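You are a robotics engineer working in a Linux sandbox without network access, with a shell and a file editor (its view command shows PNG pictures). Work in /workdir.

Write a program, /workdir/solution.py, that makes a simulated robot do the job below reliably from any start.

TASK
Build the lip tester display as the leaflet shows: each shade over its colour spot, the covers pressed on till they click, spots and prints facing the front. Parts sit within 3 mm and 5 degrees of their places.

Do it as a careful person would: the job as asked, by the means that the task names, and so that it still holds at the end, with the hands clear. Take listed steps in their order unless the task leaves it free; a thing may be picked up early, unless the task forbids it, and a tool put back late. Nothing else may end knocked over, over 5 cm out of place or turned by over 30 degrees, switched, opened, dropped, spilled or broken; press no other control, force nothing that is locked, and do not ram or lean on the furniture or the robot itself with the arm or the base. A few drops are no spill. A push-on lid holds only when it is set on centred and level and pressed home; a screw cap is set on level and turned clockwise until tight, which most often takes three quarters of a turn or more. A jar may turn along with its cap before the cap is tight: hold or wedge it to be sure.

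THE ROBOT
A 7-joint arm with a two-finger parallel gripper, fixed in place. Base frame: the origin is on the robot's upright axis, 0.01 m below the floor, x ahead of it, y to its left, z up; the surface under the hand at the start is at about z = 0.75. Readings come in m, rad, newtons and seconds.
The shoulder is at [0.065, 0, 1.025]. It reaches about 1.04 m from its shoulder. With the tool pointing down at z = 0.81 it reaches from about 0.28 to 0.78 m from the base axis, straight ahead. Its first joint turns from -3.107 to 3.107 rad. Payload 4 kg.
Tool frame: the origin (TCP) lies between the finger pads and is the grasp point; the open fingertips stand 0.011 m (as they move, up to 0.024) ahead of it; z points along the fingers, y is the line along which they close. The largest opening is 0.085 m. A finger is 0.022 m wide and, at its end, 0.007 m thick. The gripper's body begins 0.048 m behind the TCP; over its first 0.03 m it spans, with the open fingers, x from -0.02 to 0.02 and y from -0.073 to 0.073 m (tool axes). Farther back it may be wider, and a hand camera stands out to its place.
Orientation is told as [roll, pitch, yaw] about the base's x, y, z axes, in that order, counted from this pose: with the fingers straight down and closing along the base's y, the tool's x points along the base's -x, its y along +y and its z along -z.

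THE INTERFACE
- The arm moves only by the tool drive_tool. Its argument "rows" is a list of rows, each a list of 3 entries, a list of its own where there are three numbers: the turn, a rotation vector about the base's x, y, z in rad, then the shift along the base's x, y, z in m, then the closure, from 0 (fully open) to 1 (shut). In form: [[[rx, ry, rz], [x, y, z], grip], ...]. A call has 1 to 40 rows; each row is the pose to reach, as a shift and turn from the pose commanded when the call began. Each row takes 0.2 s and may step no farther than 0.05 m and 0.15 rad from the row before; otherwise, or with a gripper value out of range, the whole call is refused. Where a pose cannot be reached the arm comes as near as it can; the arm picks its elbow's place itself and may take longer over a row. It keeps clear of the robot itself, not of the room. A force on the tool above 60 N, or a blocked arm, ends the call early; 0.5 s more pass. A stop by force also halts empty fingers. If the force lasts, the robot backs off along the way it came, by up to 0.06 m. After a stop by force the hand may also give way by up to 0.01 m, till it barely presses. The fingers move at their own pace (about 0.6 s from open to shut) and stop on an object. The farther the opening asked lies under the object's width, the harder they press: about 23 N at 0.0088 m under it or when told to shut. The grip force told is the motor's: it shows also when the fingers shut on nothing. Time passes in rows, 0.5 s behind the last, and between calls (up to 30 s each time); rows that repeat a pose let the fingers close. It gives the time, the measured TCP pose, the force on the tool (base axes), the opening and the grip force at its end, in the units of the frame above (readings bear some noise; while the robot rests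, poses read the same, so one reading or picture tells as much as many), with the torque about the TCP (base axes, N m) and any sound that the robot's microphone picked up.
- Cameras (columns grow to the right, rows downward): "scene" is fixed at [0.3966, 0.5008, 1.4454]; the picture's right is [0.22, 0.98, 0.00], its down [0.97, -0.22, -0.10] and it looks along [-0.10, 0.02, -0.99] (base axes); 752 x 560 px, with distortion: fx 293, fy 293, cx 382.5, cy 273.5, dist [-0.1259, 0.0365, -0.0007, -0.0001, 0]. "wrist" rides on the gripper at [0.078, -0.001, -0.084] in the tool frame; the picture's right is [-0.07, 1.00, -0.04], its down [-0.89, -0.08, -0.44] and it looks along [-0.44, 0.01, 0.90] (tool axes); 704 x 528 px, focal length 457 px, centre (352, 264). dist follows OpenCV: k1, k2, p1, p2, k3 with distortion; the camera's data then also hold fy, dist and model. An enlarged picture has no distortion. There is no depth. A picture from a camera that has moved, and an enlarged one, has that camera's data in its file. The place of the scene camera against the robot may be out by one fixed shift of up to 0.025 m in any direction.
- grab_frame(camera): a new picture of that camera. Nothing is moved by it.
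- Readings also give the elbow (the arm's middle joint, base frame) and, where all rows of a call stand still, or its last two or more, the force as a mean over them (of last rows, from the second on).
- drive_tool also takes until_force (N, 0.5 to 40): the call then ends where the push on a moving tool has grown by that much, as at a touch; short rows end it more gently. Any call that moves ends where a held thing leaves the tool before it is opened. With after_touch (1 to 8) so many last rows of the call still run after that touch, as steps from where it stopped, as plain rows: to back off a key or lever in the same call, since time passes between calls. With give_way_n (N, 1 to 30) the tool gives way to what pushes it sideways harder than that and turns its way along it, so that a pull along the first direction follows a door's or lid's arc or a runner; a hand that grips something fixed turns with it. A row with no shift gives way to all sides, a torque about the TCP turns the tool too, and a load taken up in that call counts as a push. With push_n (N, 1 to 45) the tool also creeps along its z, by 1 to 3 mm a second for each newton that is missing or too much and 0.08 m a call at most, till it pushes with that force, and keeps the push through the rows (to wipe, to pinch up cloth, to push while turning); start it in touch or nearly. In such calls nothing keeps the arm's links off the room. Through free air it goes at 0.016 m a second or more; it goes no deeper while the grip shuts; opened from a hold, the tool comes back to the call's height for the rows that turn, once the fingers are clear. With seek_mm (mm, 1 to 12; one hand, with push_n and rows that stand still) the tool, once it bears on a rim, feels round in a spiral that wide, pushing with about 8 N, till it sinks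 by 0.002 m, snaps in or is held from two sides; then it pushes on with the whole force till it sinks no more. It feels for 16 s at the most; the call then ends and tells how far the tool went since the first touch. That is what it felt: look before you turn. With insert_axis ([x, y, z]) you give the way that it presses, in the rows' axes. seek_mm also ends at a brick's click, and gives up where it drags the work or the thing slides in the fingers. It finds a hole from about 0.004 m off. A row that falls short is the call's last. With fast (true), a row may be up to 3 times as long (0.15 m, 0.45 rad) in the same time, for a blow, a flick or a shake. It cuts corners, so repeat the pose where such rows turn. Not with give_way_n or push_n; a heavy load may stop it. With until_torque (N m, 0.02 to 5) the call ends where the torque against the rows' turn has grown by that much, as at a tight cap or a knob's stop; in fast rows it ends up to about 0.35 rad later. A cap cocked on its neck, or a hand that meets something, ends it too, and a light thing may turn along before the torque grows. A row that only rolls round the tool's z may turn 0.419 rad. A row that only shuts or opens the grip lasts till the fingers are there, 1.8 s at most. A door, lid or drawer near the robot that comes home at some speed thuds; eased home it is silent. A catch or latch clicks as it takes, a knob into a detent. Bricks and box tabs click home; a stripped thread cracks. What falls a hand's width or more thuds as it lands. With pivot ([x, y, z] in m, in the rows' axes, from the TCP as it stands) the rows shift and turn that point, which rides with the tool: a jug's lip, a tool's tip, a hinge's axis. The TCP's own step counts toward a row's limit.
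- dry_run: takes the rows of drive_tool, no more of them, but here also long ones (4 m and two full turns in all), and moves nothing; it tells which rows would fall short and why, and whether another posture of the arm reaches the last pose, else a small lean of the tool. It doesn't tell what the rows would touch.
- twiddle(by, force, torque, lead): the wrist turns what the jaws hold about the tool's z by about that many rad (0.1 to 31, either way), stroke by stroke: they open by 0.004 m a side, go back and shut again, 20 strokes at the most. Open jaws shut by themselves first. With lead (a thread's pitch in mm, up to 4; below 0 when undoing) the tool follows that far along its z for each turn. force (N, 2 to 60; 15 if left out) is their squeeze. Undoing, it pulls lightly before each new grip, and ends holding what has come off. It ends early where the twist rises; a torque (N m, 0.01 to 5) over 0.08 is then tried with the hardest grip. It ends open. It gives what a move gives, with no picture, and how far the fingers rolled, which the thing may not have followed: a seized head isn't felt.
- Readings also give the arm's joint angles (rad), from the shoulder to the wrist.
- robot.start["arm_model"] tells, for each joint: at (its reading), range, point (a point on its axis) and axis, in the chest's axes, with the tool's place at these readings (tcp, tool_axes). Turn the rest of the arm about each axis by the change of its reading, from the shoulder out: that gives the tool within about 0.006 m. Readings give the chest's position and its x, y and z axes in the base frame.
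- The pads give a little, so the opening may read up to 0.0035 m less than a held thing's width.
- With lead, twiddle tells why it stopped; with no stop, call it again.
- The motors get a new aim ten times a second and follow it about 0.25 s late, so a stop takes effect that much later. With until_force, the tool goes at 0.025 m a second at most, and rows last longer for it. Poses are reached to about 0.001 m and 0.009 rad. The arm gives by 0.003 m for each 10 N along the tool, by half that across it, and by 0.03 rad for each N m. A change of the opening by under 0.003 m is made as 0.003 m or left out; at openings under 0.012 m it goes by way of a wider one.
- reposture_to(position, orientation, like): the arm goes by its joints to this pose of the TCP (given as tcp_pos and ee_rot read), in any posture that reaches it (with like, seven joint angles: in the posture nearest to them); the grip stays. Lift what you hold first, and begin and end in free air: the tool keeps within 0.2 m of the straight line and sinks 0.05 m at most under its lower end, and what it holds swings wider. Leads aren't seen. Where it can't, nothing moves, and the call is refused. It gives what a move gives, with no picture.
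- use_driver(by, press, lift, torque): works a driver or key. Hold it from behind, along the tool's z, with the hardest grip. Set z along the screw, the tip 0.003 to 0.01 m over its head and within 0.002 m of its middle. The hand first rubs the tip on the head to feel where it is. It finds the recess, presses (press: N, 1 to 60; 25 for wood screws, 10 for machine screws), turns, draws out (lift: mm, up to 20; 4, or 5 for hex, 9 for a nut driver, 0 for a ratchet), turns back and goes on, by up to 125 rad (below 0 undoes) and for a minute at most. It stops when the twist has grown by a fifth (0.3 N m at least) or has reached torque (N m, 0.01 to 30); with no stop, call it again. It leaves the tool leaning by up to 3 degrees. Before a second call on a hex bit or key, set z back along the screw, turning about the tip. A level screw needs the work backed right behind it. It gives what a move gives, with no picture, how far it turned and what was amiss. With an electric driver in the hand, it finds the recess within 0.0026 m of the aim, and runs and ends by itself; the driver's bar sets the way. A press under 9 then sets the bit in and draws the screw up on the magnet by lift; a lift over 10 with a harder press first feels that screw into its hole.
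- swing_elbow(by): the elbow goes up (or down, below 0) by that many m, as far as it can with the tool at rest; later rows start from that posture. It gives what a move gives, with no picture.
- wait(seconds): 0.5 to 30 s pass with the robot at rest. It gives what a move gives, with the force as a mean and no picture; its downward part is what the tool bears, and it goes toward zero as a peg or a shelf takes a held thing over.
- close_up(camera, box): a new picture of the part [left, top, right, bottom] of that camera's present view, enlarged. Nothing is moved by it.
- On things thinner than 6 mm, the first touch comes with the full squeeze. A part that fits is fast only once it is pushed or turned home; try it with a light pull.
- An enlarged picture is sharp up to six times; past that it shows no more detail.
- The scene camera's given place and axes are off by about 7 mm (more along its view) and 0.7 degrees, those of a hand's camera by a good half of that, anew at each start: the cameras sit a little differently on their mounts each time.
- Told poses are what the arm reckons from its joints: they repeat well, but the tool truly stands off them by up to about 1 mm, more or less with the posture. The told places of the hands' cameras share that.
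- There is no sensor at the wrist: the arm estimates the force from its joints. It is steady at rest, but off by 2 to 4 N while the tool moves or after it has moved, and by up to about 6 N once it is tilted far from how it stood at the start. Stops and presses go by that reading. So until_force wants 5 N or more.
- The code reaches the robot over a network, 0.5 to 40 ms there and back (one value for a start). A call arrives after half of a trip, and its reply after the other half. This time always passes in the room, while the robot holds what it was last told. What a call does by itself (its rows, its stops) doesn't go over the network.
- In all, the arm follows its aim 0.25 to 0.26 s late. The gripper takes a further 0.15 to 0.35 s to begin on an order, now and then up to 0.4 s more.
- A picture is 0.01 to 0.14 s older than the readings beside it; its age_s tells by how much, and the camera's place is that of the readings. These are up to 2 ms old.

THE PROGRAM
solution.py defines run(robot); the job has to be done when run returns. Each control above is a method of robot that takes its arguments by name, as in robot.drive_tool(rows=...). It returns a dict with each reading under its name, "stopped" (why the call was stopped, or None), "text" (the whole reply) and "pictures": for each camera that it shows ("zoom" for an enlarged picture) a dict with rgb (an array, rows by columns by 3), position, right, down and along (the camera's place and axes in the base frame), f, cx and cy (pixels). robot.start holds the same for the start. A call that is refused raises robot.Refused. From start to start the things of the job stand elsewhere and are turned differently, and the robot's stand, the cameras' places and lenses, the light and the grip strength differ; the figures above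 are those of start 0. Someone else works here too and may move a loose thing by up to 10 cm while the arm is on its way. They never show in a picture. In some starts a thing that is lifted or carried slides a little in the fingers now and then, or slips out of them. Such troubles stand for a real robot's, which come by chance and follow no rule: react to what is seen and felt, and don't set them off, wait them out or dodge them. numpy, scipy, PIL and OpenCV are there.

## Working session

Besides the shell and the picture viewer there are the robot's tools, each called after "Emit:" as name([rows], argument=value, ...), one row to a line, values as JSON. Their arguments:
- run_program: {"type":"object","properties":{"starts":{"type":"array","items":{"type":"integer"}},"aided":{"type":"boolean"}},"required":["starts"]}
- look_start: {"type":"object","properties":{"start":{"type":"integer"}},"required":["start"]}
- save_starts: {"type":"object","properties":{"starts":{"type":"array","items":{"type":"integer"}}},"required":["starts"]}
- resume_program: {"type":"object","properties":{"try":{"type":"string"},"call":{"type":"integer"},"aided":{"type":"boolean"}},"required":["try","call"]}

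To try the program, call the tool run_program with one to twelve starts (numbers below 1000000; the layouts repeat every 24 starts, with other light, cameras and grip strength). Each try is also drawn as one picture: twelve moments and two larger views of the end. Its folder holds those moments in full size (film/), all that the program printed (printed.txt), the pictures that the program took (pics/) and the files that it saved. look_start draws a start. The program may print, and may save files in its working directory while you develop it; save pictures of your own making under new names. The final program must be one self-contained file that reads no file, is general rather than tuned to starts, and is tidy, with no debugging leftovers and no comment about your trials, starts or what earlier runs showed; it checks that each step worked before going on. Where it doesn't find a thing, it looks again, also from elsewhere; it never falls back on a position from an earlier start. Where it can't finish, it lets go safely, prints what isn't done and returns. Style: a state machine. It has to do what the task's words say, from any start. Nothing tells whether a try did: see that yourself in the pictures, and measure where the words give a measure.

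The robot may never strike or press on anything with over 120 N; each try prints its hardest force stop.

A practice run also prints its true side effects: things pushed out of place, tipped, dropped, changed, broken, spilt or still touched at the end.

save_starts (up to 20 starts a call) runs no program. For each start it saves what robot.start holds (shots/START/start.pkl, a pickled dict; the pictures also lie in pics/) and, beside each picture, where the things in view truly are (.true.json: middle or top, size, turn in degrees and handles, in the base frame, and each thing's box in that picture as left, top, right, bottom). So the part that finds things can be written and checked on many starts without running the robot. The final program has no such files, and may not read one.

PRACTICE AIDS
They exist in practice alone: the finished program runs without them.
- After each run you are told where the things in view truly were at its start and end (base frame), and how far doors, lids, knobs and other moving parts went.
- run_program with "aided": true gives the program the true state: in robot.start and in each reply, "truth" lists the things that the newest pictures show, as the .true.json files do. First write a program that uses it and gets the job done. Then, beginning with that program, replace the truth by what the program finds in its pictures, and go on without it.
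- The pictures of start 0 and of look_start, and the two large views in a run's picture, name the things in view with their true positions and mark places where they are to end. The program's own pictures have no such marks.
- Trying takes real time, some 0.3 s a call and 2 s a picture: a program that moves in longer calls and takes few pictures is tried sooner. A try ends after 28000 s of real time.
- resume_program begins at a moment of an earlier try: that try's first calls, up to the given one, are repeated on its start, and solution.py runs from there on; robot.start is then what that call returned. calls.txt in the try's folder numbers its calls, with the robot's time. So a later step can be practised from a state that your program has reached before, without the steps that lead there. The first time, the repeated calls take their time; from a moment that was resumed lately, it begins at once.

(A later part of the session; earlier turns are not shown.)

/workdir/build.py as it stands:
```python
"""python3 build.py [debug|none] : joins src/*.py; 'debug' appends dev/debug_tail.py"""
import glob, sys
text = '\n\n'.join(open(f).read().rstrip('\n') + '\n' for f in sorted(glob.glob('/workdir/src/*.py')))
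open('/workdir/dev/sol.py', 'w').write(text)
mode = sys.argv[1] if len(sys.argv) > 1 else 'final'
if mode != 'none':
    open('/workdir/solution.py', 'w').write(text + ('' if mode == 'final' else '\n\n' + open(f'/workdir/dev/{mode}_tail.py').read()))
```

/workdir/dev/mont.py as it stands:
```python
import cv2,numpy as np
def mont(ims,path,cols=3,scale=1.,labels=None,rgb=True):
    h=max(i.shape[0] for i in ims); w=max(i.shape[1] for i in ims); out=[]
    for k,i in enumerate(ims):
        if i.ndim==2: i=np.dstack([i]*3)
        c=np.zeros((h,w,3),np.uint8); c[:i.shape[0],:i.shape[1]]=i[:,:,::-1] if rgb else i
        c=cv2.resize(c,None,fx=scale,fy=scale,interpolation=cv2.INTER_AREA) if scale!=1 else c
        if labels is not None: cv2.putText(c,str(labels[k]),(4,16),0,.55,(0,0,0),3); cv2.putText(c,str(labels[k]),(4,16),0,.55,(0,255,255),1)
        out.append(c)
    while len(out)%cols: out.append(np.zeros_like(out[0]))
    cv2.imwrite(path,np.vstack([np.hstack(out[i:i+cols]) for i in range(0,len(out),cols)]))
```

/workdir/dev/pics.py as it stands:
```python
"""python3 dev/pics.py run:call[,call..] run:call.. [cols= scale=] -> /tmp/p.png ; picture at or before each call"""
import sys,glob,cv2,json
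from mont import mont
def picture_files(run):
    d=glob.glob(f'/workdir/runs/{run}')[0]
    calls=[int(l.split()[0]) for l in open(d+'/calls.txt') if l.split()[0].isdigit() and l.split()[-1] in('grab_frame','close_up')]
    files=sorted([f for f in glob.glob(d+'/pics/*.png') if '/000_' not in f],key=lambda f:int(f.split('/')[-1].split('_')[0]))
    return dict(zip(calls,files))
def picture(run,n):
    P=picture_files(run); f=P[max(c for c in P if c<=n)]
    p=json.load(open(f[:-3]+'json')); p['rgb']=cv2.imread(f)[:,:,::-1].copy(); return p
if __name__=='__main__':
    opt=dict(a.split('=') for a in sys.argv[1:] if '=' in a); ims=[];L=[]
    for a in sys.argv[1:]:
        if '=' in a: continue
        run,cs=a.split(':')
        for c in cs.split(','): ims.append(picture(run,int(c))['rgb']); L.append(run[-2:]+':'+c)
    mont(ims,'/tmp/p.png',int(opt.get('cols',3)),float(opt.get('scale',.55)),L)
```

Emit:
run_program(starts=[72,75,2,4,7,8,12,23])

```text
start 72: the program ran to its end; ended at 68 s after 44 calls; force stops 0; side effects: none; picture: runs/033_start72/film.png
truly, at the start (base frame, m): display base middle [0.51, 0.435, 0.762], turned 121.0 degrees; stepped side panel middle [0.403, 0.659, 0.801], turned -145.0 degrees; stepped side panel middle [0.37, 0.635, 0.801], turned -145.0 degrees; lipstick bar middle [0.259, 0.578, 0.759], turned 128.0 degrees; gloss bar middle [0.134, 0.546, 0.759], turned 124.0 degrees; header card middle [0.435, 0.681, 0.86], turned 125.0 degrees; price strip middle [0.338, 0.613, 0.775], turned -55.0 degrees; matt lipstick middle [0.822, 0.253, 0.785], turned 54.0 degrees; matt lipstick middle [0.704, 0.302, 0.785], turned -123.0 degrees; matt lipstick middle [0.61, 0.481, 0.785], turned -76.0 degrees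; matt lipstick middle [0.656, 0.404, 0.785], turned -149.0 degrees; sealed lip gloss middle [0.608, 0.249, 0.798], turned -54.0 degrees; sealed lip gloss middle [0.639, 0.218, 0.798], turned -14.0 degrees; sealed lip gloss middle [0.671, 0.187, 0.798], turned -74.0 degrees; sealed lip gloss middle [0.577, 0.28, 0.798], turned -83.0 degrees; wand cup middle [0.414, 0.336, 0.783], turned 60.0 degrees
truly, at the end (base frame, m): display base middle [0.51, 0.435, 0.762], turned 121.0 degrees; stepped side panel middle [0.403, 0.659, 0.801], turned -145.0 degrees; stepped side panel middle [0.37, 0.635, 0.801], turned -145.0 degrees; lipstick bar middle [0.259, 0.578, 0.759], turned 128.0 degrees; gloss bar middle [0.134, 0.546, 0.759], turned 124.0 degrees; header card middle [0.435, 0.681, 0.86], turned 125.0 degrees; price strip middle [0.338, 0.613, 0.775], turned -55.0 degrees; matt lipstick middle [0.822, 0.253, 0.785], turned 54.0 degrees; matt lipstick middle [0.704, 0.302, 0.785], turned -123.0 degrees; matt lipstick middle [0.61, 0.481, 0.785], turned -76.0 degrees; matt lipstick middle [0.656, 0.404, 0.785], turned -149.0 degrees; sealed lip gloss middle [0.608, 0.249, 0.798], turned -54.0 degrees; sealed lip gloss middle [0.639, 0.218, 0.798], turned -14.0 degrees; sealed lip gloss middle [0.671, 0.187, 0.798], turned -74.0 degrees; sealed lip gloss middle [0.577, 0.28, 0.798], turned -83.0 degrees; wand cup middle [0.414, 0.336, 0.783], turned 60.0 degrees
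[([1.24, -0.11], 0.1, 0.5), ([0.36, 1.13], 0.18, 0.51), ([0.76, 0.57], 0.23, 0.5)]

start 75: the program ran to its end; ended at 65 s after 44 calls; force stops 0; side effects: none; picture: runs/033_start75/film.png
truly, at the start (base frame, m): display base middle [0.609, 0.066, 0.744], turned 108.0 degrees; stepped side panel middle [0.625, 0.304, 0.779], turned -179.0 degrees; stepped side panel middle [0.588, 0.303, 0.779], turned -179.0 degrees; lipstick bar middle [0.471, 0.357, 0.741], turned 87.0 degrees; gloss bar middle [0.329, 0.363, 0.741], turned -97.0 degrees; header card middle [0.66, 0.305, 0.833], turned 91.0 degrees; price strip middle [0.552, 0.302, 0.755], turned -89.0 degrees; matt lipstick middle [0.353, -0.12, 0.765], turned -126.0 degrees; matt lipstick middle [0.392, 0.106, 0.765], turned -20.0 degrees; matt lipstick middle [0.383, -0.186, 0.765], turned 44.0 degrees; matt lipstick middle [0.442, 0.132, 0.765], turned -178.0 degrees; sealed lip gloss middle [0.554, -0.25, 0.776], turned -146.0 degrees; sealed lip gloss middle [0.577, -0.173, 0.776], turned -94.0 degrees; sealed lip gloss middle [0.565, -0.211, 0.776], turned 155.0 degrees; sealed lip gloss middle [0.588, -0.134, 0.776], turned -168.0 degrees; wand cup middle [0.667, -0.199, 0.763], turned -91.0 degrees
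truly, at the end (base frame, m): display base middle [0.609, 0.066, 0.744], turned 108.0 degrees; stepped side panel middle [0.625, 0.304, 0.779], turned -179.0 degrees; stepped side panel middle [0.588, 0.303, 0.779], turned -179.0 degrees; lipstick bar middle [0.471, 0.357, 0.741], turned 87.0 degrees; gloss bar middle [0.329, 0.363, 0.741], turned -97.0 degrees; header card middle [0.66, 0.305, 0.833], turned 91.0 degrees; price strip middle [0.552, 0.302, 0.755], turned -89.0 degrees; matt lipstick middle [0.353, -0.12, 0.765], turned -126.0 degrees; matt lipstick middle [0.392, 0.106, 0.765], turned -20.0 degrees; matt lipstick middle [0.383, -0.186, 0.765], turned 44.0 degrees; matt lipstick middle [0.442, 0.132, 0.765], turned -178.0 degrees; sealed lip gloss middle [0.554, -0.25, 0.776], turned -146.0 degrees; sealed lip gloss middle [0.577, -0.173, 0.776], turned -94.0 degrees; sealed lip gloss middle [0.565, -0.211, 0.776], turned 155.0 degrees; sealed lip gloss middle [0.588, -0.134, 0.776], turned -168.0 degrees; wand cup middle [0.667, -0.199, 0.763], turned -91.0 degrees
[([0.83, 0.79], 0.22, 0.51), ([0.87, 0.07], 0.23, 0.5)]

start 2: the program ran to its end; ended at 67 s after 44 calls; force stops 0; side effects: none; picture: runs/033_start2/film.png
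truly, at the start (base frame, m): display base middle [0.438, 0.402, 0.745], turned 130.0 degrees; stepped side panel middle [0.37, 0.704, 0.784], turned -143.0 degrees; stepped side panel middle [0.337, 0.679, 0.784], turned -143.0 degrees; lipstick bar middle [0.18, 0.574, 0.742], turned -55.0 degrees; gloss bar middle [0.26, 0.602, 0.742], turned -58.0 degrees; header card middle [0.402, 0.728, 0.843], turned 127.0 degrees; price strip middle [0.306, 0.656, 0.758], turned -53.0 degrees; matt lipstick middle [0.331, 0.325, 0.768], turned -28.0 degrees; matt lipstick middle [0.549, 0.086, 0.768], turned -179.0 degrees; matt lipstick middle [0.713, 0.18, 0.768], turned 35.0 degrees; matt lipstick middle [0.552, 0.532, 0.768], turned -44.0 degrees; sealed lip gloss middle [0.644, 0.309, 0.781], turned -78.0 degrees; sealed lip gloss middle [0.708, 0.248, 0.781], turned -167.0 degrees; sealed lip gloss middle [0.612, 0.339, 0.781], turned -42.0 degrees; sealed lip gloss middle [0.676, 0.278, 0.781], turned 93.0 degrees; wand cup middle [0.561, 0.488, 0.766], turned -77.0 degrees
truly, at the end (base frame, m): display base middle [0.438, 0.402, 0.745], turned 130.0 degrees; stepped side panel middle [0.37, 0.704, 0.784], turned -143.0 degrees; stepped side panel middle [0.337, 0.679, 0.784], turned -143.0 degrees; lipstick bar middle [0.18, 0.574, 0.742], turned -55.0 degrees; gloss bar middle [0.26, 0.602, 0.742], turned -58.0 degrees; header card middle [0.402, 0.728, 0.843], turned 127.0 degrees; price strip middle [0.306, 0.656, 0.758], turned -53.0 degrees; matt lipstick middle [0.331, 0.325, 0.768], turned -28.0 degrees; matt lipstick middle [0.549, 0.086, 0.768], turned -179.0 degrees; matt lipstick middle [0.713, 0.18, 0.768], turned 35.0 degrees; matt lipstick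 middle [0.552, 0.532, 0.768], turned -44.0 degrees; sealed lip gloss middle [0.644, 0.309, 0.781], turned -78.0 degrees; sealed lip gloss middle [0.708, 0.248, 0.781], turned -167.0 degrees; sealed lip gloss middle [0.612, 0.339, 0.781], turned -42.0 degrees; sealed lip gloss middle [0.676, 0.278, 0.781], turned 93.0 degrees; wand cup middle [0.561, 0.488, 0.766], turned -77.0 degrees
[([0.79, 0.56], 0.23, 0.5), ([0.39, 1.13], 0.12, 0.52)]

start 4: the program ran to its end; ended at 66 s after 44 calls; force stops 0; side effects: none; picture: runs/033_start4/film.png
truly, at the start (base frame, m): display base middle [0.307, 0.462, 0.758], turned 52.0 degrees; stepped side panel middle [0.222, 0.733, 0.794], turned 56.0 degrees; stepped side panel middle [0.201, 0.702, 0.794], turned -124.0 degrees; lipstick bar middle [0.087, 0.53, 0.755], turned 140.0 degrees; gloss bar middle [0.118, 0.613, 0.755], turned -56.0 degrees; header card middle [0.242, 0.763, 0.848], turned 146.0 degrees; price strip middle [0.181, 0.672, 0.77], turned -34.0 degrees; matt lipstick middle [0.516, 0.139, 0.779], turned 1.0 degrees; matt lipstick middle [0.396, 0.614, 0.779], turned -134.0 degrees; matt lipstick middle [0.471, 0.546, 0.779], turned -112.0 degrees; matt lipstick middle [0.345, 0.215, 0.779], turned 34.0 degrees; sealed lip gloss middle [0.469, 0.373, 0.791], turned 36.0 degrees; sealed lip gloss middle [0.429, 0.382, 0.791], turned 160.0 degrees; sealed lip gloss middle [0.509, 0.364, 0.791], turned 52.0 degrees; sealed lip gloss middle [0.548, 0.354, 0.791], turned -56.0 degrees; wand cup middle [0.689, 0.392, 0.777], turned -139.0 degrees
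truly, at the end (base frame, m): display base middle [0.307, 0.462, 0.758], turned 52.0 degrees; stepped side panel middle [0.222, 0.733, 0.794], turned 56.0 degrees; stepped side panel middle [0.201, 0.702, 0.794], turned -124.0 degrees; lipstick bar middle [0.087, 0.53, 0.755], turned 140.0 degrees; gloss bar middle [0.118, 0.613, 0.755], turned -56.0 degrees; header card middle [0.242, 0.763, 0.848], turned 146.0 degrees; price strip middle [0.181, 0.672, 0.77], turned -34.0 degrees; matt lipstick middle [0.516, 0.139, 0.779], turned 1.0 degrees; matt lipstick middle [0.396, 0.614, 0.779], turned -134.0 degrees; matt lipstick middle [0.471, 0.546, 0.779], turned -112.0 degrees; matt lipstick middle [0.345, 0.215, 0.779], turned 34.0 degrees; sealed lip gloss middle [0.469, 0.373, 0.791], turned 36.0 degrees; sealed lip gloss middle [0.429, 0.382, 0.791], turned 160.0 degrees; sealed lip gloss middle [0.509, 0.364, 0.791], turned 52.0 degrees; sealed lip gloss middle [0.548, 0.354, 0.791], turned -56.0 degrees; wand cup middle [0.689, 0.392, 0.777], turned -139.0 degrees
[([1.27, 0.25], 0.09, 0.49), ([0.61, 0.68], 0.23, 0.5)]

start 7: the program ran to its end; ended at 65 s after 44 calls; force stops 0; side effects: none; picture: runs/033_start7/film.png
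truly, at the start (base frame, m): display base middle [0.415, 0.444, 0.751], turned -50.0 degrees; stepped side panel middle [0.31, 0.686, 0.791], turned -152.0 degrees; stepped side panel middle [0.274, 0.666, 0.791], turned -152.0 degrees; lipstick bar middle [0.164, 0.442, 0.748], turned -63.0 degrees; gloss bar middle [0.186, 0.586, 0.748], turned 133.0 degrees; header card middle [0.345, 0.705, 0.851], turned 118.0 degrees; price strip middle [0.239, 0.648, 0.764], turned -62.0 degrees; matt lipstick middle [0.537, 0.477, 0.774], turned 72.0 degrees; matt lipstick middle [0.406, 0.248, 0.774], turned -23.0 degrees; matt lipstick middle [0.407, 0.096, 0.774], turned 14.0 degrees; matt lipstick middle [0.323, 0.294, 0.774], turned 52.0 degrees; sealed lip gloss middle [0.555, 0.3, 0.788], turned -132.0 degrees; sealed lip gloss middle [0.583, 0.265, 0.788], turned 99.0 degrees; sealed lip gloss middle [0.639, 0.194, 0.788], turned -58.0 degrees; sealed lip gloss middle [0.611, 0.229, 0.788], turned -76.0 degrees; wand cup middle [0.674, 0.245, 0.772], turned 97.0 degrees
truly, at the end (base frame, m): display base middle [0.415, 0.444, 0.751], turned -50.0 degrees; stepped side panel middle [0.31, 0.686, 0.791], turned -152.0 degrees; stepped side panel middle [0.274, 0.666, 0.791], turned -152.0 degrees; lipstick bar middle [0.164, 0.442, 0.748], turned -63.0 degrees; gloss bar middle [0.186, 0.586, 0.748], turned 133.0 degrees; header card middle [0.345, 0.705, 0.851], turned 118.0 degrees; price strip middle [0.239, 0.648, 0.764], turned -62.0 degrees; matt lipstick middle [0.537, 0.477, 0.774], turned 72.0 degrees; matt lipstick middle [0.406, 0.248, 0.774], turned -23.0 degrees; matt lipstick middle [0.407, 0.096, 0.774], turned 14.0 degrees; matt lipstick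 middle [0.323, 0.294, 0.774], turned 52.0 degrees; sealed lip gloss middle [0.555, 0.3, 0.788], turned -132.0 degrees; sealed lip gloss middle [0.583, 0.265, 0.788], turned 99.0 degrees; sealed lip gloss middle [0.639, 0.194, 0.788], turned -58.0 degrees; sealed lip gloss middle [0.611, 0.229, 0.788], turned -76.0 degrees; wand cup middle [0.674, 0.245, 0.772], turned 97.0 degrees
[([1.22, -0.1], 0.11, 0.5), ([0.74, 0.5], 0.23, 0.5), ([0.34, 1.07], 0.11, 0.5)]

start 8: the program ran to its end; ended at 67 s after 44 calls; force stops 0; side effects: none; picture: runs/033_start8/film.png
truly, at the start (base frame, m): display base middle [0.423, 0.406, 0.753], turned -54.0 degrees; stepped side panel middle [0.354, 0.672, 0.793], turned -139.0 degrees; stepped side panel middle [0.322, 0.645, 0.793], turned -139.0 degrees; lipstick bar middle [0.264, 0.33, 0.749], turned 130.0 degrees; gloss bar middle [0.146, 0.573, 0.749], turned 103.0 degrees; header card middle [0.384, 0.699, 0.853], turned 131.0 degrees; price strip middle [0.292, 0.619, 0.766], turned -49.0 degrees; matt lipstick middle [0.368, 0.142, 0.776], turned -160.0 degrees; matt lipstick middle [0.47, 0.575, 0.776], turned 103.0 degrees; matt lipstick middle [0.4, 0.207, 0.776], turned 9.0 degrees; matt lipstick middle [0.513, 0.527, 0.776], turned 56.0 degrees; sealed lip gloss middle [0.669, 0.193, 0.789], turned -29.0 degrees; sealed lip gloss middle [0.639, 0.228, 0.789], turned 92.0 degrees; sealed lip gloss middle [0.61, 0.262, 0.789], turned 147.0 degrees; sealed lip gloss middle [0.58, 0.296, 0.789], turned -120.0 degrees; wand cup middle [0.569, 0.505, 0.774], turned -26.0 degrees
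truly, at the end (base frame, m): display base middle [0.423, 0.406, 0.753], turned -54.0 degrees; stepped side panel middle [0.354, 0.672, 0.793], turned -139.0 degrees; stepped side panel middle [0.322, 0.645, 0.793], turned -139.0 degrees; lipstick bar middle [0.264, 0.33, 0.749], turned 130.0 degrees; gloss bar middle [0.146, 0.573, 0.749], turned 103.0 degrees; header card middle [0.384, 0.699, 0.853], turned 131.0 degrees; price strip middle [0.292, 0.619, 0.766], turned -49.0 degrees; matt lipstick middle [0.368, 0.142, 0.776], turned -160.0 degrees; matt lipstick middle [0.47, 0.575, 0.776], turned 103.0 degrees; matt lipstick middle [0.4, 0.207, 0.776], turned 9.0 degrees; matt lipstick middle [0.513, 0.527, 0.776], turned 56.0 degrees; sealed lip gloss middle [0.669, 0.193, 0.789], turned -29.0 degrees; sealed lip gloss middle [0.639, 0.228, 0.789], turned 92.0 degrees; sealed lip gloss middle [0.61, 0.262, 0.789], turned 147.0 degrees; sealed lip gloss middle [0.58, 0.296, 0.789], turned -120.0 degrees; wand cup middle [0.569, 0.505, 0.774], turned -26.0 degrees
[([0.76, 0.53], 0.23, 0.5), ([0.36, 1.12], 0.15, 0.5), ([1.21, -0.12], 0.11, 0.5)]

start 12: the program ran to its end; ended at 66 s after 44 calls; force stops 0; side effects: none; picture: runs/033_start12/film.png
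truly, at the start (base frame, m): display base middle [0.377, 0.404, 0.742], turned 73.0 degrees; stepped side panel middle [0.31, 0.725, 0.781], turned -124.0 degrees; stepped side panel middle [0.288, 0.691, 0.781], turned 56.0 degrees; lipstick bar middle [0.148, 0.547, 0.739], turned -43.0 degrees; gloss bar middle [0.21, 0.589, 0.739], turned -52.0 degrees; header card middle [0.331, 0.757, 0.839], turned 146.0 degrees; price strip middle [0.266, 0.659, 0.755], turned -34.0 degrees; matt lipstick middle [0.465, 0.142, 0.765], turned 93.0 degrees; matt lipstick middle [0.518, 0.604, 0.765], turned 92.0 degrees; matt lipstick middle [0.419, 0.188, 0.765], turned -101.0 degrees; matt lipstick middle [0.596, 0.125, 0.765], turned -19.0 degrees; sealed lip gloss middle [0.67, 0.271, 0.778], turned 70.0 degrees; sealed lip gloss middle [0.624, 0.345, 0.778], turned 84.0 degrees; sealed lip gloss middle [0.694, 0.235, 0.778], turned -167.0 degrees; sealed lip gloss middle [0.647, 0.308, 0.778], turned 162.0 degrees; wand cup middle [0.533, 0.107, 0.763], turned 159.0 degrees
truly, at the end (base frame, m): display base middle [0.377, 0.404, 0.742], turned 73.0 degrees; stepped side panel middle [0.31, 0.725, 0.781], turned -124.0 degrees; stepped side panel middle [0.288, 0.691, 0.781], turned 56.0 degrees; lipstick bar middle [0.148, 0.547, 0.739], turned -43.0 degrees; gloss bar middle [0.21, 0.589, 0.739], turned -52.0 degrees; header card middle [0.331, 0.757, 0.839], turned 146.0 degrees; price strip middle [0.266, 0.659, 0.755], turned -34.0 degrees; matt lipstick middle [0.465, 0.142, 0.765], turned 93.0 degrees; matt lipstick middle [0.518, 0.604, 0.765], turned 92.0 degrees; matt lipstick middle [0.419, 0.188, 0.765], turned -101.0 degrees; matt lipstick middle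 [0.596, 0.125, 0.765], turned -19.0 degrees; sealed lip gloss middle [0.67, 0.271, 0.778], turned 70.0 degrees; sealed lip gloss middle [0.624, 0.345, 0.778], turned 84.0 degrees; sealed lip gloss middle [0.694, 0.235, 0.778], turned -167.0 degrees; sealed lip gloss middle [0.647, 0.308, 0.778], turned 162.0 degrees; wand cup middle [0.533, 0.107, 0.763], turned 159.0 degrees
[([1.27, 0.0], 0.1, 0.5), ([0.28, 1.18], 0.1, 0.51), ([0.79, 0.59], 0.23, 0.5)]

start 23: the program ran to its end; ended at 67 s after 44 calls; force stops 0; side effects: none; picture: runs/033_start23/film.png
truly, at the start (base frame, m): display base middle [0.495, 0.431, 0.762], turned 80.0 degrees; stepped side panel middle [0.282, 0.59, 0.802], turned -149.0 degrees; stepped side panel middle [0.246, 0.569, 0.802], turned -149.0 degrees; lipstick bar middle [0.362, 0.746, 0.759], turned 112.0 degrees; gloss bar middle [0.151, 0.459, 0.759], turned -46.0 degrees; header card middle [0.315, 0.61, 0.861], turned 121.0 degrees; price strip middle [0.212, 0.549, 0.775], turned -59.0 degrees; matt lipstick middle [0.832, 0.311, 0.785], turned -158.0 degrees; matt lipstick middle [0.318, 0.341, 0.785], turned 151.0 degrees; matt lipstick middle [0.405, 0.23, 0.785], turned 135.0 degrees; matt lipstick middle [0.699, 0.341, 0.785], turned 9.0 degrees; sealed lip gloss middle [0.682, 0.247, 0.799], turned 101.0 degrees; sealed lip gloss middle [0.608, 0.298, 0.799], turned 64.0 degrees; sealed lip gloss middle [0.645, 0.273, 0.799], turned 89.0 degrees; sealed lip gloss middle [0.719, 0.222, 0.799], turned 153.0 degrees; wand cup middle [0.433, 0.18, 0.783], turned -119.0 degrees
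truly, at the end (base frame, m): display base middle [0.495, 0.431, 0.762], turned 80.0 degrees; stepped side panel middle [0.282, 0.59, 0.802], turned -149.0 degrees; stepped side panel middle [0.246, 0.569, 0.802], turned -149.0 degrees; lipstick bar middle [0.362, 0.746, 0.759], turned 112.0 degrees; gloss bar middle [0.151, 0.459, 0.759], turned -46.0 degrees; header card middle [0.315, 0.61, 0.861], turned 121.0 degrees; price strip middle [0.212, 0.549, 0.775], turned -59.0 degrees; matt lipstick middle [0.832, 0.311, 0.785], turned -158.0 degrees; matt lipstick middle [0.318, 0.341, 0.785], turned 151.0 degrees; matt lipstick middle [0.405, 0.23, 0.785], turned 135.0 degrees; matt lipstick middle [0.699, 0.341, 0.785], turned 9.0 degrees; sealed lip gloss middle [0.682, 0.247, 0.799], turned 101.0 degrees; sealed lip gloss middle [0.608, 0.298, 0.799], turned 64.0 degrees; sealed lip gloss middle [0.645, 0.273, 0.799], turned 89.0 degrees; sealed lip gloss middle [0.719, 0.222, 0.799], turned 153.0 degrees; wand cup middle [0.433, 0.18, 0.783], turned -119.0 degrees
[([0.75, 0.6], 0.23, 0.5), ([0.25, 1.14], 0.13, 0.51)]
```

```bash
cd /workdir && python3 build.py debug
```

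```text
(no output)
```

Emit:
run_program(starts=[72,98,100,103,104,108,105], aided=true)

```text
start 72: the program ran to its end; ended at 888 s after 540 calls; force stops 0; side effects: none; picture: runs/034_start72/film.png
truly, at the start (base frame, m): display base middle [0.51, 0.435, 0.762], turned 121.0 degrees; stepped side panel middle [0.403, 0.659, 0.801], turned -145.0 degrees; stepped side panel middle [0.37, 0.635, 0.801], turned -145.0 degrees; lipstick bar middle [0.259, 0.578, 0.759], turned 128.0 degrees; gloss bar middle [0.134, 0.546, 0.759], turned 124.0 degrees; header card middle [0.435, 0.681, 0.86], turned 125.0 degrees; price strip middle [0.338, 0.613, 0.775], turned -55.0 degrees; matt lipstick middle [0.822, 0.253, 0.785], turned 54.0 degrees; matt lipstick middle [0.704, 0.302, 0.785], turned -123.0 degrees; matt lipstick middle [0.61, 0.481, 0.785], turned -76.0 degrees; matt lipstick middle [0.656, 0.404, 0.785], turned -149.0 degrees; sealed lip gloss middle [0.608, 0.249, 0.798], turned -54.0 degrees; sealed lip gloss middle [0.639, 0.218, 0.798], turned -14.0 degrees; sealed lip gloss middle [0.671, 0.187, 0.798], turned -74.0 degrees; sealed lip gloss middle [0.577, 0.28, 0.798], turned -83.0 degrees; wand cup middle [0.414, 0.336, 0.783], turned 60.0 degrees
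truly, at the end (base frame, m): display base middle [0.51, 0.436, 0.762], turned 121.0 degrees; stepped side panel middle [0.552, 0.345, 0.804], turned 121.0 degrees; stepped side panel middle [0.451, 0.516, 0.804], turned 121.0 degrees; lipstick bar middle [0.524, 0.444, 0.805], turned 121.0 degrees; gloss bar middle [0.482, 0.419, 0.847], turned 121.0 degrees; header card middle [0.45, 0.4, 0.863], turned 120.0 degrees; price strip middle [0.586, 0.432, 0.778], turned 121.0 degrees; matt lipstick middle [0.556, 0.39, 0.836], turned 69.0 degrees; matt lipstick middle [0.535, 0.426, 0.836], turned -93.0 degrees; matt lipstick middle [0.513, 0.462, 0.836], turned 50.0 degrees; matt lipstick middle [0.492, 0.499, 0.836], turned -147.0 degrees; sealed lip gloss middle [0.514, 0.365, 0.886], turned 2.0 degrees; sealed lip gloss middle [0.493, 0.401, 0.886], turned 43.0 degrees; sealed lip gloss middle [0.471, 0.438, 0.886], turned -13.0 degrees; sealed lip gloss middle [0.45, 0.473, 0.886], turned -57.0 degrees; wand cup middle [0.527, 0.521, 0.791], turned 2.0 degrees
The display is built.

start 98: the program ran to its end; ended at 785 s after 481 calls; force stops 1, the hardest at 73 N; side effects: lb rack tipped; lb gloss orange on the floor; lb gloss red on the floor; lb gloss gold on the floor; lb header is still touched; lb strip is still touched; picture: runs/034_start98/film.png
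truly, at the start (base frame, m): display base middle [0.438, 0.402, 0.745], turned 130.0 degrees; stepped side panel middle [0.37, 0.704, 0.784], turned -143.0 degrees; stepped side panel middle [0.337, 0.679, 0.784], turned -143.0 degrees; lipstick bar middle [0.18, 0.574, 0.742], turned -55.0 degrees; gloss bar middle [0.26, 0.602, 0.742], turned -58.0 degrees; header card middle [0.401, 0.727, 0.843], turned 127.0 degrees; price strip middle [0.306, 0.656, 0.758], turned -53.0 degrees; matt lipstick middle [0.331, 0.325, 0.768], turned -28.0 degrees; matt lipstick middle [0.549, 0.086, 0.768], turned -179.0 degrees; matt lipstick middle [0.713, 0.18, 0.768], turned 35.0 degrees; matt lipstick middle [0.552, 0.532, 0.768], turned -44.0 degrees; sealed lip gloss middle [0.644, 0.309, 0.781], turned -78.0 degrees; sealed lip gloss middle [0.708, 0.248, 0.781], turned -167.0 degrees; sealed lip gloss middle [0.612, 0.339, 0.781], turned -42.0 degrees; sealed lip gloss middle [0.676, 0.278, 0.781], turned 93.0 degrees; wand cup middle [0.561, 0.488, 0.766], turned -77.0 degrees
truly, at the end (base frame, m): display base middle [0.438, 0.402, 0.745], turned 130.0 degrees; stepped side panel middle [0.494, 0.319, 0.787], turned 130.0 degrees; stepped side panel middle [0.366, 0.472, 0.787], turned 130.0 degrees; lipstick bar middle [0.45, 0.412, 0.788], turned 130.0 degrees; gloss bar middle [0.329, 0.324, 0.754], turned 134.0 degrees; header card middle [0.229, 0.097, 0.753], turned -30.0 degrees; price strip middle [0.403, 0.289, 1.079], turned -140.0 degrees; matt lipstick middle [0.49, 0.364, 0.819], turned -61.0 degrees; matt lipstick middle [0.463, 0.396, 0.819], turned -178.0 degrees; matt lipstick middle [0.436, 0.428, 0.819], turned -40.0 degrees; matt lipstick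 middle [0.41, 0.461, 0.819], turned -82.0 degrees; sealed lip gloss middle [0.303, 0.296, 0.744], turned -180.0 degrees; sealed lip gloss middle [-0.036, 0.217, 0.05], turned -125.0 degrees; wand cup middle [0.44, 0.49, 0.774], turned 159.0 degrees; lipstick cover middle [0.463, 0.396, 0.838], turned 84.0 degrees; lipstick cover middle [0.436, 0.428, 0.838], turned 53.0 degrees
carry: the hand met something on its way
carry: the hand met something on its way
carry: the price strip slipped out of the fingers
Not done: 1 x price strip, 1 x header card

start 100: the program ran to its end; ended at 838 s after 509 calls; force stops 0; side effects: none; picture: runs/034_start100/film.png
truly, at the start (base frame, m): display base middle [0.307, 0.462, 0.758], turned 52.0 degrees; stepped side panel middle [0.222, 0.733, 0.794], turned 56.0 degrees; stepped side panel middle [0.201, 0.702, 0.794], turned -124.0 degrees; lipstick bar middle [0.087, 0.53, 0.755], turned 140.0 degrees; gloss bar middle [0.118, 0.613, 0.755], turned -56.0 degrees; header card middle [0.242, 0.763, 0.848], turned 146.0 degrees; price strip middle [0.181, 0.672, 0.77], turned -34.0 degrees; matt lipstick middle [0.516, 0.139, 0.779], turned 1.0 degrees; matt lipstick middle [0.396, 0.614, 0.779], turned -134.0 degrees; matt lipstick middle [0.471, 0.546, 0.779], turned -112.0 degrees; matt lipstick middle [0.345, 0.215, 0.779], turned 34.0 degrees; sealed lip gloss middle [0.469, 0.373, 0.791], turned 36.0 degrees; sealed lip gloss middle [0.429, 0.382, 0.791], turned 160.0 degrees; sealed lip gloss middle [0.509, 0.364, 0.791], turned 52.0 degrees; sealed lip gloss middle [0.548, 0.354, 0.791], turned -56.0 degrees; wand cup middle [0.689, 0.392, 0.777], turned -139.0 degrees
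truly, at the end (base frame, m): display base middle [0.307, 0.462, 0.758], turned 52.0 degrees; stepped side panel middle [0.243, 0.396, 0.797], turned 52.0 degrees; stepped side panel middle [0.357, 0.54, 0.797], turned 52.0 degrees; lipstick bar middle [0.32, 0.453, 0.798], turned 52.0 degrees; gloss bar middle [0.284, 0.48, 0.837], turned 52.0 degrees; header card middle [0.257, 0.502, 0.851], turned 52.0 degrees; price strip middle [0.329, 0.395, 0.773], turned 52.0 degrees; matt lipstick middle [0.284, 0.408, 0.827], turned 100.0 degrees; matt lipstick middle [0.308, 0.438, 0.827], turned -83.0 degrees; matt lipstick middle [0.332, 0.469, 0.827], turned -46.0 degrees; matt lipstick middle [0.356, 0.499, 0.827], turned 130.0 degrees; sealed lip gloss middle [0.248, 0.435, 0.873], turned 55.0 degrees; sealed lip gloss middle [0.272, 0.465, 0.873], turned -168.0 degrees; sealed lip gloss middle [0.297, 0.496, 0.873], turned 77.0 degrees; sealed lip gloss middle [0.321, 0.526, 0.873], turned -19.0 degrees; wand cup middle [0.387, 0.476, 0.785], turned -27.0 degrees
The display is built.

start 103: the program ran to its end; ended at 929 s after 541 calls; force stops 0; side effects: none; picture: runs/034_start103/film.png
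truly, at the start (base frame, m): display base middle [0.415, 0.444, 0.751], turned -50.0 degrees; stepped side panel middle [0.31, 0.686, 0.791], turned -152.0 degrees; stepped side panel middle [0.274, 0.666, 0.791], turned -152.0 degrees; lipstick bar middle [0.164, 0.442, 0.748], turned -63.0 degrees; gloss bar middle [0.186, 0.586, 0.748], turned 133.0 degrees; header card middle [0.345, 0.705, 0.851], turned 118.0 degrees; price strip middle [0.239, 0.648, 0.764], turned -62.0 degrees; matt lipstick middle [0.537, 0.477, 0.774], turned 72.0 degrees; matt lipstick middle [0.406, 0.248, 0.774], turned -23.0 degrees; matt lipstick middle [0.407, 0.096, 0.774], turned 14.0 degrees; matt lipstick middle [0.323, 0.294, 0.774], turned 52.0 degrees; sealed lip gloss middle [0.555, 0.3, 0.788], turned -132.0 degrees; sealed lip gloss middle [0.583, 0.265, 0.788], turned 99.0 degrees; sealed lip gloss middle [0.639, 0.194, 0.788], turned -58.0 degrees; sealed lip gloss middle [0.611, 0.229, 0.788], turned -76.0 degrees; wand cup middle [0.674, 0.245, 0.772], turned 97.0 degrees
truly, at the end (base frame, m): display base middle [0.415, 0.444, 0.751], turned -50.0 degrees; stepped side panel middle [0.489, 0.374, 0.794], turned -50.0 degrees; stepped side panel middle [0.357, 0.529, 0.794], turned -50.0 degrees; lipstick bar middle [0.404, 0.435, 0.795], turned -50.0 degrees; gloss bar middle [0.441, 0.467, 0.838], turned -50.0 degrees; header card middle [0.469, 0.49, 0.854], turned -50.0 degrees; price strip middle [0.337, 0.434, 0.767], turned -50.0 degrees; matt lipstick middle [0.363, 0.484, 0.827], turned 93.0 degrees; matt lipstick middle [0.39, 0.451, 0.827], turned 1.0 degrees; matt lipstick middle [0.418, 0.419, 0.827], turned -6.0 degrees; matt lipstick middle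 [0.445, 0.386, 0.827], turned 106.0 degrees; sealed lip gloss middle [0.398, 0.516, 0.878], turned -108.0 degrees; sealed lip gloss middle [0.427, 0.483, 0.878], turned 155.0 degrees; sealed lip gloss middle [0.454, 0.451, 0.878], turned 14.0 degrees; sealed lip gloss middle [0.482, 0.418, 0.878], turned -7.0 degrees; wand cup middle [0.412, 0.356, 0.781], turned 116.0 degrees
approach: the price strip is not where it was
The display is built.

start 104: the program ran to its end; ended at 1036 s after 585 calls; force stops 0; side effects: none; picture: runs/034_start104/film.png
truly, at the start (base frame, m): display base middle [0.423, 0.406, 0.753], turned -54.0 degrees; stepped side panel middle [0.354, 0.673, 0.793], turned -139.0 degrees; stepped side panel middle [0.322, 0.645, 0.793], turned -139.0 degrees; lipstick bar middle [0.263, 0.33, 0.749], turned 130.0 degrees; gloss bar middle [0.146, 0.573, 0.749], turned 103.0 degrees; header card middle [0.384, 0.699, 0.853], turned 131.0 degrees; price strip middle [0.292, 0.619, 0.766], turned -49.0 degrees; matt lipstick middle [0.368, 0.142, 0.776], turned -160.0 degrees; matt lipstick middle [0.47, 0.575, 0.776], turned 103.0 degrees; matt lipstick middle [0.4, 0.207, 0.776], turned 9.0 degrees; matt lipstick middle [0.513, 0.527, 0.776], turned 56.0 degrees; sealed lip gloss middle [0.669, 0.193, 0.789], turned -29.0 degrees; sealed lip gloss middle [0.639, 0.228, 0.789], turned 92.0 degrees; sealed lip gloss middle [0.61, 0.262, 0.789], turned 147.0 degrees; sealed lip gloss middle [0.58, 0.296, 0.789], turned -120.0 degrees; wand cup middle [0.569, 0.505, 0.774], turned -26.0 degrees
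truly, at the end (base frame, m): display base middle [0.423, 0.406, 0.753], turned -54.0 degrees; stepped side panel middle [0.493, 0.33, 0.796], turned -54.0 degrees; stepped side panel middle [0.371, 0.496, 0.796], turned -54.0 degrees; lipstick bar middle [0.411, 0.398, 0.797], turned -54.0 degrees; gloss bar middle [0.45, 0.427, 0.84], turned -54.0 degrees; header card middle [0.481, 0.448, 0.856], turned -54.0 degrees; price strip middle [0.345, 0.402, 0.769], turned -54.0 degrees; matt lipstick middle [0.373, 0.451, 0.829], turned -133.0 degrees; matt lipstick middle [0.398, 0.416, 0.829], turned 124.0 degrees; matt lipstick middle [0.424, 0.381, 0.829], turned 50.0 degrees; matt lipstick middle [0.449, 0.346, 0.829], turned 83.0 degrees; sealed lip gloss middle [0.412, 0.478, 0.88], turned 8.0 degrees; sealed lip gloss middle [0.438, 0.444, 0.88], turned 158.0 degrees; sealed lip gloss middle [0.463, 0.41, 0.88], turned -165.0 degrees; sealed lip gloss middle [0.488, 0.375, 0.88], turned -69.0 degrees; wand cup middle [0.415, 0.317, 0.782], turned -31.0 degrees
The display is built.

start 108: the program ran to its end; ended at 1004 s after 590 calls; force stops 0; side effects: none; picture: runs/034_start108/film.png
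truly, at the start (base frame, m): display base middle [0.377, 0.404, 0.742], turned 73.0 degrees; stepped side panel middle [0.31, 0.725, 0.781], turned -124.0 degrees; stepped side panel middle [0.288, 0.691, 0.781], turned 56.0 degrees; lipstick bar middle [0.148, 0.547, 0.739], turned -43.0 degrees; gloss bar middle [0.21, 0.589, 0.739], turned -52.0 degrees; header card middle [0.331, 0.757, 0.839], turned 146.0 degrees; price strip middle [0.266, 0.659, 0.755], turned -34.0 degrees; matt lipstick middle [0.465, 0.142, 0.765], turned 93.0 degrees; matt lipstick middle [0.518, 0.604, 0.765], turned 92.0 degrees; matt lipstick middle [0.419, 0.188, 0.765], turned -101.0 degrees; matt lipstick middle [0.596, 0.125, 0.765], turned -19.0 degrees; sealed lip gloss middle [0.67, 0.271, 0.778], turned 70.0 degrees; sealed lip gloss middle [0.624, 0.345, 0.778], turned 84.0 degrees; sealed lip gloss middle [0.694, 0.235, 0.778], turned -167.0 degrees; sealed lip gloss middle [0.647, 0.308, 0.778], turned 162.0 degrees; wand cup middle [0.533, 0.107, 0.763], turned 159.0 degrees
truly, at the end (base frame, m): display base middle [0.377, 0.404, 0.742], turned 73.0 degrees; stepped side panel middle [0.339, 0.313, 0.784], turned 73.0 degrees; stepped side panel middle [0.396, 0.502, 0.784], turned 73.0 degrees; lipstick bar middle [0.393, 0.401, 0.785], turned 73.0 degrees; gloss bar middle [0.346, 0.414, 0.827], turned 73.0 degrees; header card middle [0.311, 0.424, 0.842], turned 73.0 degrees; price strip middle [0.426, 0.346, 0.758], turned 73.0 degrees; matt lipstick middle [0.375, 0.341, 0.816], turned -149.0 degrees; matt lipstick middle [0.387, 0.381, 0.816], turned 163.0 degrees; matt lipstick middle [0.399, 0.421, 0.816], turned -177.0 degrees; matt lipstick middle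 [0.411, 0.461, 0.816], turned 39.0 degrees; sealed lip gloss middle [0.329, 0.355, 0.865], turned 98.0 degrees; sealed lip gloss middle [0.34, 0.394, 0.865], turned 113.0 degrees; sealed lip gloss middle [0.353, 0.434, 0.865], turned -107.0 degrees; sealed lip gloss middle [0.364, 0.473, 0.865], turned -169.0 degrees; wand cup middle [0.45, 0.45, 0.771], turned 135.0 degrees
The display is built.

start 105: the program ran to its end; ended at 933 s after 543 calls; force stops 0; side effects: none; picture: runs/034_start105/film.png
truly, at the start (base frame, m): display base middle [0.378, 0.554, 0.762], turned 33.0 degrees; stepped side panel middle [0.163, 0.772, 0.798], turned -134.0 degrees; stepped side panel middle [0.137, 0.744, 0.798], turned -134.0 degrees; lipstick bar middle [-0.016, 0.599, 0.759], turned 132.0 degrees; gloss bar middle [0.076, 0.628, 0.759], turned -41.0 degrees; header card middle [0.189, 0.798, 0.854], turned 136.0 degrees; price strip middle [0.111, 0.718, 0.774], turned -44.0 degrees; matt lipstick middle [0.441, 0.451, 0.783], turned -45.0 degrees; matt lipstick middle [0.421, 0.212, 0.783], turned -129.0 degrees; matt lipstick middle [0.361, 0.294, 0.783], turned 70.0 degrees; matt lipstick middle [0.652, 0.367, 0.783], turned 114.0 degrees; sealed lip gloss middle [0.545, 0.409, 0.795], turned -66.0 degrees; sealed lip gloss middle [0.57, 0.376, 0.795], turned -124.0 degrees; sealed lip gloss middle [0.594, 0.342, 0.795], turned 177.0 degrees; sealed lip gloss middle [0.52, 0.442, 0.795], turned -18.0 degrees; wand cup middle [0.297, 0.381, 0.781], turned 57.0 degrees
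truly, at the end (base frame, m): display base middle [0.378, 0.554, 0.762], turned 33.0 degrees; stepped side panel middle [0.294, 0.512, 0.801], turned 33.0 degrees; stepped side panel middle [0.452, 0.614, 0.801], turned 33.0 degrees; lipstick bar middle [0.386, 0.543, 0.802], turned 33.0 degrees; gloss bar middle [0.361, 0.58, 0.842], turned 33.0 degrees; header card middle [0.343, 0.609, 0.857], turned 33.0 degrees; price strip middle [0.376, 0.482, 0.777], turned 33.0 degrees; matt lipstick middle [0.336, 0.512, 0.831], turned -1.0 degrees; matt lipstick middle [0.369, 0.533, 0.831], turned -69.0 degrees; matt lipstick middle [0.403, 0.555, 0.831], turned 105.0 degrees; matt lipstick middle [0.436, 0.576, 0.831], turned -171.0 degrees; sealed lip gloss middle [0.312, 0.548, 0.878], turned -39.0 degrees; sealed lip gloss middle [0.345, 0.57, 0.878], turned -61.0 degrees; sealed lip gloss middle [0.378, 0.591, 0.878], turned -109.0 degrees; sealed lip gloss middle [0.411, 0.612, 0.878], turned 44.0 degrees; wand cup middle [0.458, 0.542, 0.789], turned -64.0 degrees
The display is built.
```

```bash
cd /workdir && python3 dev/sum.py runs/034*
```

```text
034_start100 calib 0.93 scale 0.969 clutter BBoo |P |P2.3/24 |W |B |L |L |L |L seek11 |G |G |G |G |C |C |C al@399:0.65/2 |C2.3/75 al@426:0.65/3 |U {@469 follow panel rack [3.5 0.1]} {@469 slide panel rack 4 from home [36.7 5.4]} |S slid@478[0.6, 1.9, 0.5]t11 |H1.9/32 ap@486:0.93/4 {@508 VERDICT ['lip gloss[ 1.2 -1.7 0.8] y0 t0', 'lip gloss[ 0.9 -2.2 0.8] y0 t0']}  508  838 real 912 cpu 86 MB 894
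034_start103 calib 0.91 scale 1.067 clutter BBoo {@74 white -0.12} |P |P |W |B |L |L |L |L |G |G |G |G |C seek22 |C |C |C3.3/64 |U {@479 follow panel rack [5.5 0.2]} {@479 slide panel rack 4 from home [34.5 5.4]} |S ap@481:0.46/1 {@481 approach the price strip is not where it was} |S slid@500[-1.3, 0.6, 0.4]t11 |H1.9/16 ap@508:0.9/3 {@528 again} {@540 VERDICT ['lipstick[-0.3 2.3 0.6] y0 t0', 'lip gloss[-1.9 -0.4 1.1] y0 t0']}  540  929 real 976 cpu 102 MB 987
034_start104 calib 0.92 scale 1.077 clutter BBBoooo !!@83 drive_tool None None SHORT [-1.682, 0.632, -0.689, 2.52, -0.354, 0.913, 2.29] |P |P |W |B {@220 clear 0.50} |L |L |L |L |G |G |G |G |C |C1.5/48 seek23 ch@374:0.81/5 {@384 forget cover [473.3 238.7 766.9] 0.19} |C1.9/64 ap@422:0.84/3 {@434 regrip False False} {@439 drag cover [-11.5 -18.5 -0. ]} {@451 regrip False False} {@456 drag cover [-19.6 -16.7 -0.2]} {@472 regrip True [ -0.1 -1. 0. 148.6 597.3 750.5]} |C1.4/90 |C al@506:0.67/3 |U {@543 follow panel rack [6.2 0.1]} {@543 slide panel rack 4 from home [33.8 5.4]} |S ap@545:0.56/1 pi@548:0.62/0 slid@552[-0.9, 1.6, -0.5]t11 |H2.1/32 {@584 VERDICT ['lipstick[41.9 1.8 -0. ] y0 t0', 'lipstick[-0.8 2.3 -0. ] y0 t0', 'cover[-1.2 1.8 0.4] y0 t0']}  584 1036 real 1102 cpu 156 MB 911
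034_start105 calib 0.90 scale 0.984 clutter BBoo |P slid@163[0.9, 0.7, 5.6]t1 down7 {@173 regrip False False} |P |P |W slid@214[0.0, 0.1, 3.5]t0 down4 |B slid@233[0.6, -0.1, 5.2]t0 down8 |L |L |L |L |G |G |G |G |C |C |C |C1.5/64 |U {@497 slide panel rack 4 from home [40.6 2.6]} |S ap@499:0.66/1 pi@502:0.55/1 slid@506[-0.6, -0.5, -0.2]t11 seek3 down-2 |H1.3/40 {@542 VERDICT ['lipstick[ 1.1 2.5 -0.6] y0 t0', 'lipstick[ 0.8 2.1 -0.6] y0 t0', 'lipstick[ 1.8 2. -0.6] y0 t0', 'li}  542  932 real 1016 cpu 88 MB 904
034_start108 calib 0.87 scale 1.036 clutter BBBoo !!@78 drive_tool None None SHORT [1.99, 0.677, 0.702, 1.887, -0.344, 0.192, 0.079] !!@79 drive_tool None None SHORT [1.993, 0.674, 0.716, 1.852, -0.232, 0.208, -0.031] |P |P1.6/32 |W |B |L |L |L |L |G |G |G |G |C |C |C |C1.5/75 al@422:0.63/1 |U {@465 follow panel rack [6.1 0.3]} {@465 slide panel rack 17 from home [74. 0.3]} {@475 follow panel rack [5.9 0. ]} {@475 slide panel rack 10 from home [148.1 0.3]} |S ap@477:0.65/3 pi@480:0.54/1 slid@484[1.0, 2.2, -1.0]t11 |H {@511 again} {@520 again} {@529 again} {@538 again} {@547 again} {@564 follow panel rack [10.7 0.1]} {@564 slide panel rack 15 from home [107.5 0.2]} {@574 follow panel rack [8.9 0.1]} {@574 slide panel rack 11 from home [48.6 0.3]} {@584 slide panel rack 5 from home [0.8 0.1]} {@589 VERDICT ['lipstick[ 2.1 -0.3 0.7] y0 t0']}  589 1004 real 1084 cpu 93 MB 896
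034_start72 calib 0.88 scale 1.047 clutter BBBooo |P |P |W |B {@214 clear 0.40} |L |L |L |L1.4/24 |G |G |G |G |C |C |C |C |U {@465 follow panel rack [6.7 0.1]} {@465 slide panel rack 4 from home [33.3 5.6]} |S1.7/0 ap@467:0.59/1 pi@470:0.55/1 seek15 {@487 follow tester tray [4.9 0.2]} |H1.3/40 ap@490:0.93/4 {@509 again} {@518 again} {@527 again} {@538 follow tester tray [5.1 0.2]} {@539 VERDICT all within 2.2 mm}  539  888 real 948 cpu 72 MB 896
034_start98 calib 0.92 scale 1.048 clutter BBo |P |P |W |B slid@202[0.0, -1.2, 5.6]t0 down6 |L |L |L |L |G |G |G |G |C |C |C |C |U {@468 follow panel rack [7.6 0.2]} {@468 slide panel rack 4 from home [33. 5.7]} |S ap@470:0.62/1 pi@473:0.63/1 !!@476 drive_tool stopped in row 40: the force on the tool passed its limit at 73 N (the readings are from after t {@476 carry the hand met something on its way} !!@477 drive_tool stopped in row 5: the arm was blocked (hand on something outside); the commanded pose is now the {@477 carry the hand met something on its way} !!@478 drive_tool None thud, thud, thud, thud  [0.923, 0.503, -0.73, 0.754, 0.333, 1.995, 0.613] {@479 forget price strip [278.1 639.4 813.4] 0.00} {@479 carry the price strip slipped out of the fingers} {@480 VERDICT ['gloss bar[ 10.3 100.6 -75.9] y4 t130', 'lip gloss[ 68.4 138.5 -124.4] y0 t85', 'lip gloss[ 26.5 138.}  480  785 real 851 cpu 71 MB 905
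```

```bash
cd /workdir && awk '$1>=455' runs/034_start98/log.txt | cut -c1-230; sed -n '/^ *46[89] /,$p' runs/034_start98/calls.txt | head -16; ls runs/034_start98/film; cd dev && python3 pics.py 034_start98:466,468,470,473 cols=2 scale=.8
```

```text
 455  715    down [ 0.3  0.1 -0.9] F [0.8, 0.6, 2.9] q [ 0.8  1.1 -0.2  1.   0.1  1.2 -0.3]
 458  718   refit check wand cup  1 0.86 d [ 0.4  2.  -0.1] err[ 0.9  0.6 -0.1] yaw - tilt 0
 460  727   refit slide panel rack  1 0.94 d [0.1 0.  0.3] -
 468  740   look_over 2 []
 468  740   refit follow panel rack  2 0.97 d [ 7.4  1.7 -0.2] -
 468  740   refit follow panel rack  2 0.97 d [ 1.4 -1.3 -0.1] -
 468  740   refit follow panel rack  2 0.53 d [-0.4  1.2 -0.1] -
 468  740   refit follow panel rack  2 0.52 d [ 2.1  1.5 -0.1] -
 468  740 NOTE follow panel rack [7.6 0.2]
 468  740 NOTE slide panel rack 4 from home [33.   5.7]
 468  740 CHOOSE price strip (-40, -61.5, 8)  cost 0.8 width 4 tilt 0 [ 0.   0.  49.3] lean 11
 470  752   refit approach price strip  1 0.62 d [ 0.5 -0.3  0. ] err[ 0.6 -0.7 -0.2] yaw -2.0 tilt 4
 473  755   refit pick price strip  1 0.63 d [ 0.5 -1.4  0. ] err[ 1.1 -2.1 -0.2] yaw -2.2 tilt 4
 475  758   picked gap 4.3 q [ 1.1  1.1 -0.4  0.7  0.4  1.4  0.7]
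 476  767    !! drive_tool stopped in row 40: the force on the tool passed its limit at 73 N (the readings are from after the stop); the commanded pose is now the measured one None  [0.728, 1.192, -0.08, 0.309, 0.072, 1.96, -1.614
 476  767 TROUBLE carry the hand met something on its way -> recover tcp [507.9 409.  910.3] gap 4.3
 477  769    !! drive_tool stopped in row 5: the arm was blocked (hand on something outside); the commanded pose is now the measured one None  [0.702, 1.14, -0.089, 0.431, 0.047, 1.81, -1.607]
 477  769 TROUBLE carry the hand met something on its way -> recover tcp [522.8 417.1 901.1] gap 6.8
 478  778    !! drive_tool None thud, thud, thud, thud  [0.923, 0.503, -0.73, 0.754, 0.333, 1.995, 0.613]
 479  781 NOTE forget price strip [278.1 639.4 813.4] 0.00
 479  781 TROUBLE carry the price strip slipped out of the fingers -> finish tcp [278.1 639.4 842.8] gap 4.0
 480  785 NOTE VERDICT ['gloss bar[ 10.3 100.6 -75.9] y4 t130', 'lip gloss[  68.4  138.5 -124.4] y0 t85', 'lip gloss[  26.5  138.5 -124.4] y0 t85', 'lip gloss[ -15.4  138.5 -124.4] y0 t85', 'lip gloss[ -57.3  138.5 -124.4] y0 t85'
 480  785 real 851 cpu 71 MB 905
468 740.5 s close_up
469 752.1 s drive_tool
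470 752.2 s grab_frame
471 752.9 s drive_tool
472 755.6 s drive_tool
473 755.7 s grab_frame
474 757.0 s drive_tool
475 758.9 s drive_tool
476 767.4 s drive_tool
477 769.4 s drive_tool
478 778.0 s drive_tool
479 781.5 s drive_tool
480 785.1 s drive_tool
481 785.1 s grab_frame
00_0s.png
01_28s.png
02_77s.png
03_117s.png
04_149s.png
05_190s.png
06_267s.png
07_338s.png
08_421s.png
09_520s.png
10_718s.png
11_785s.png
```

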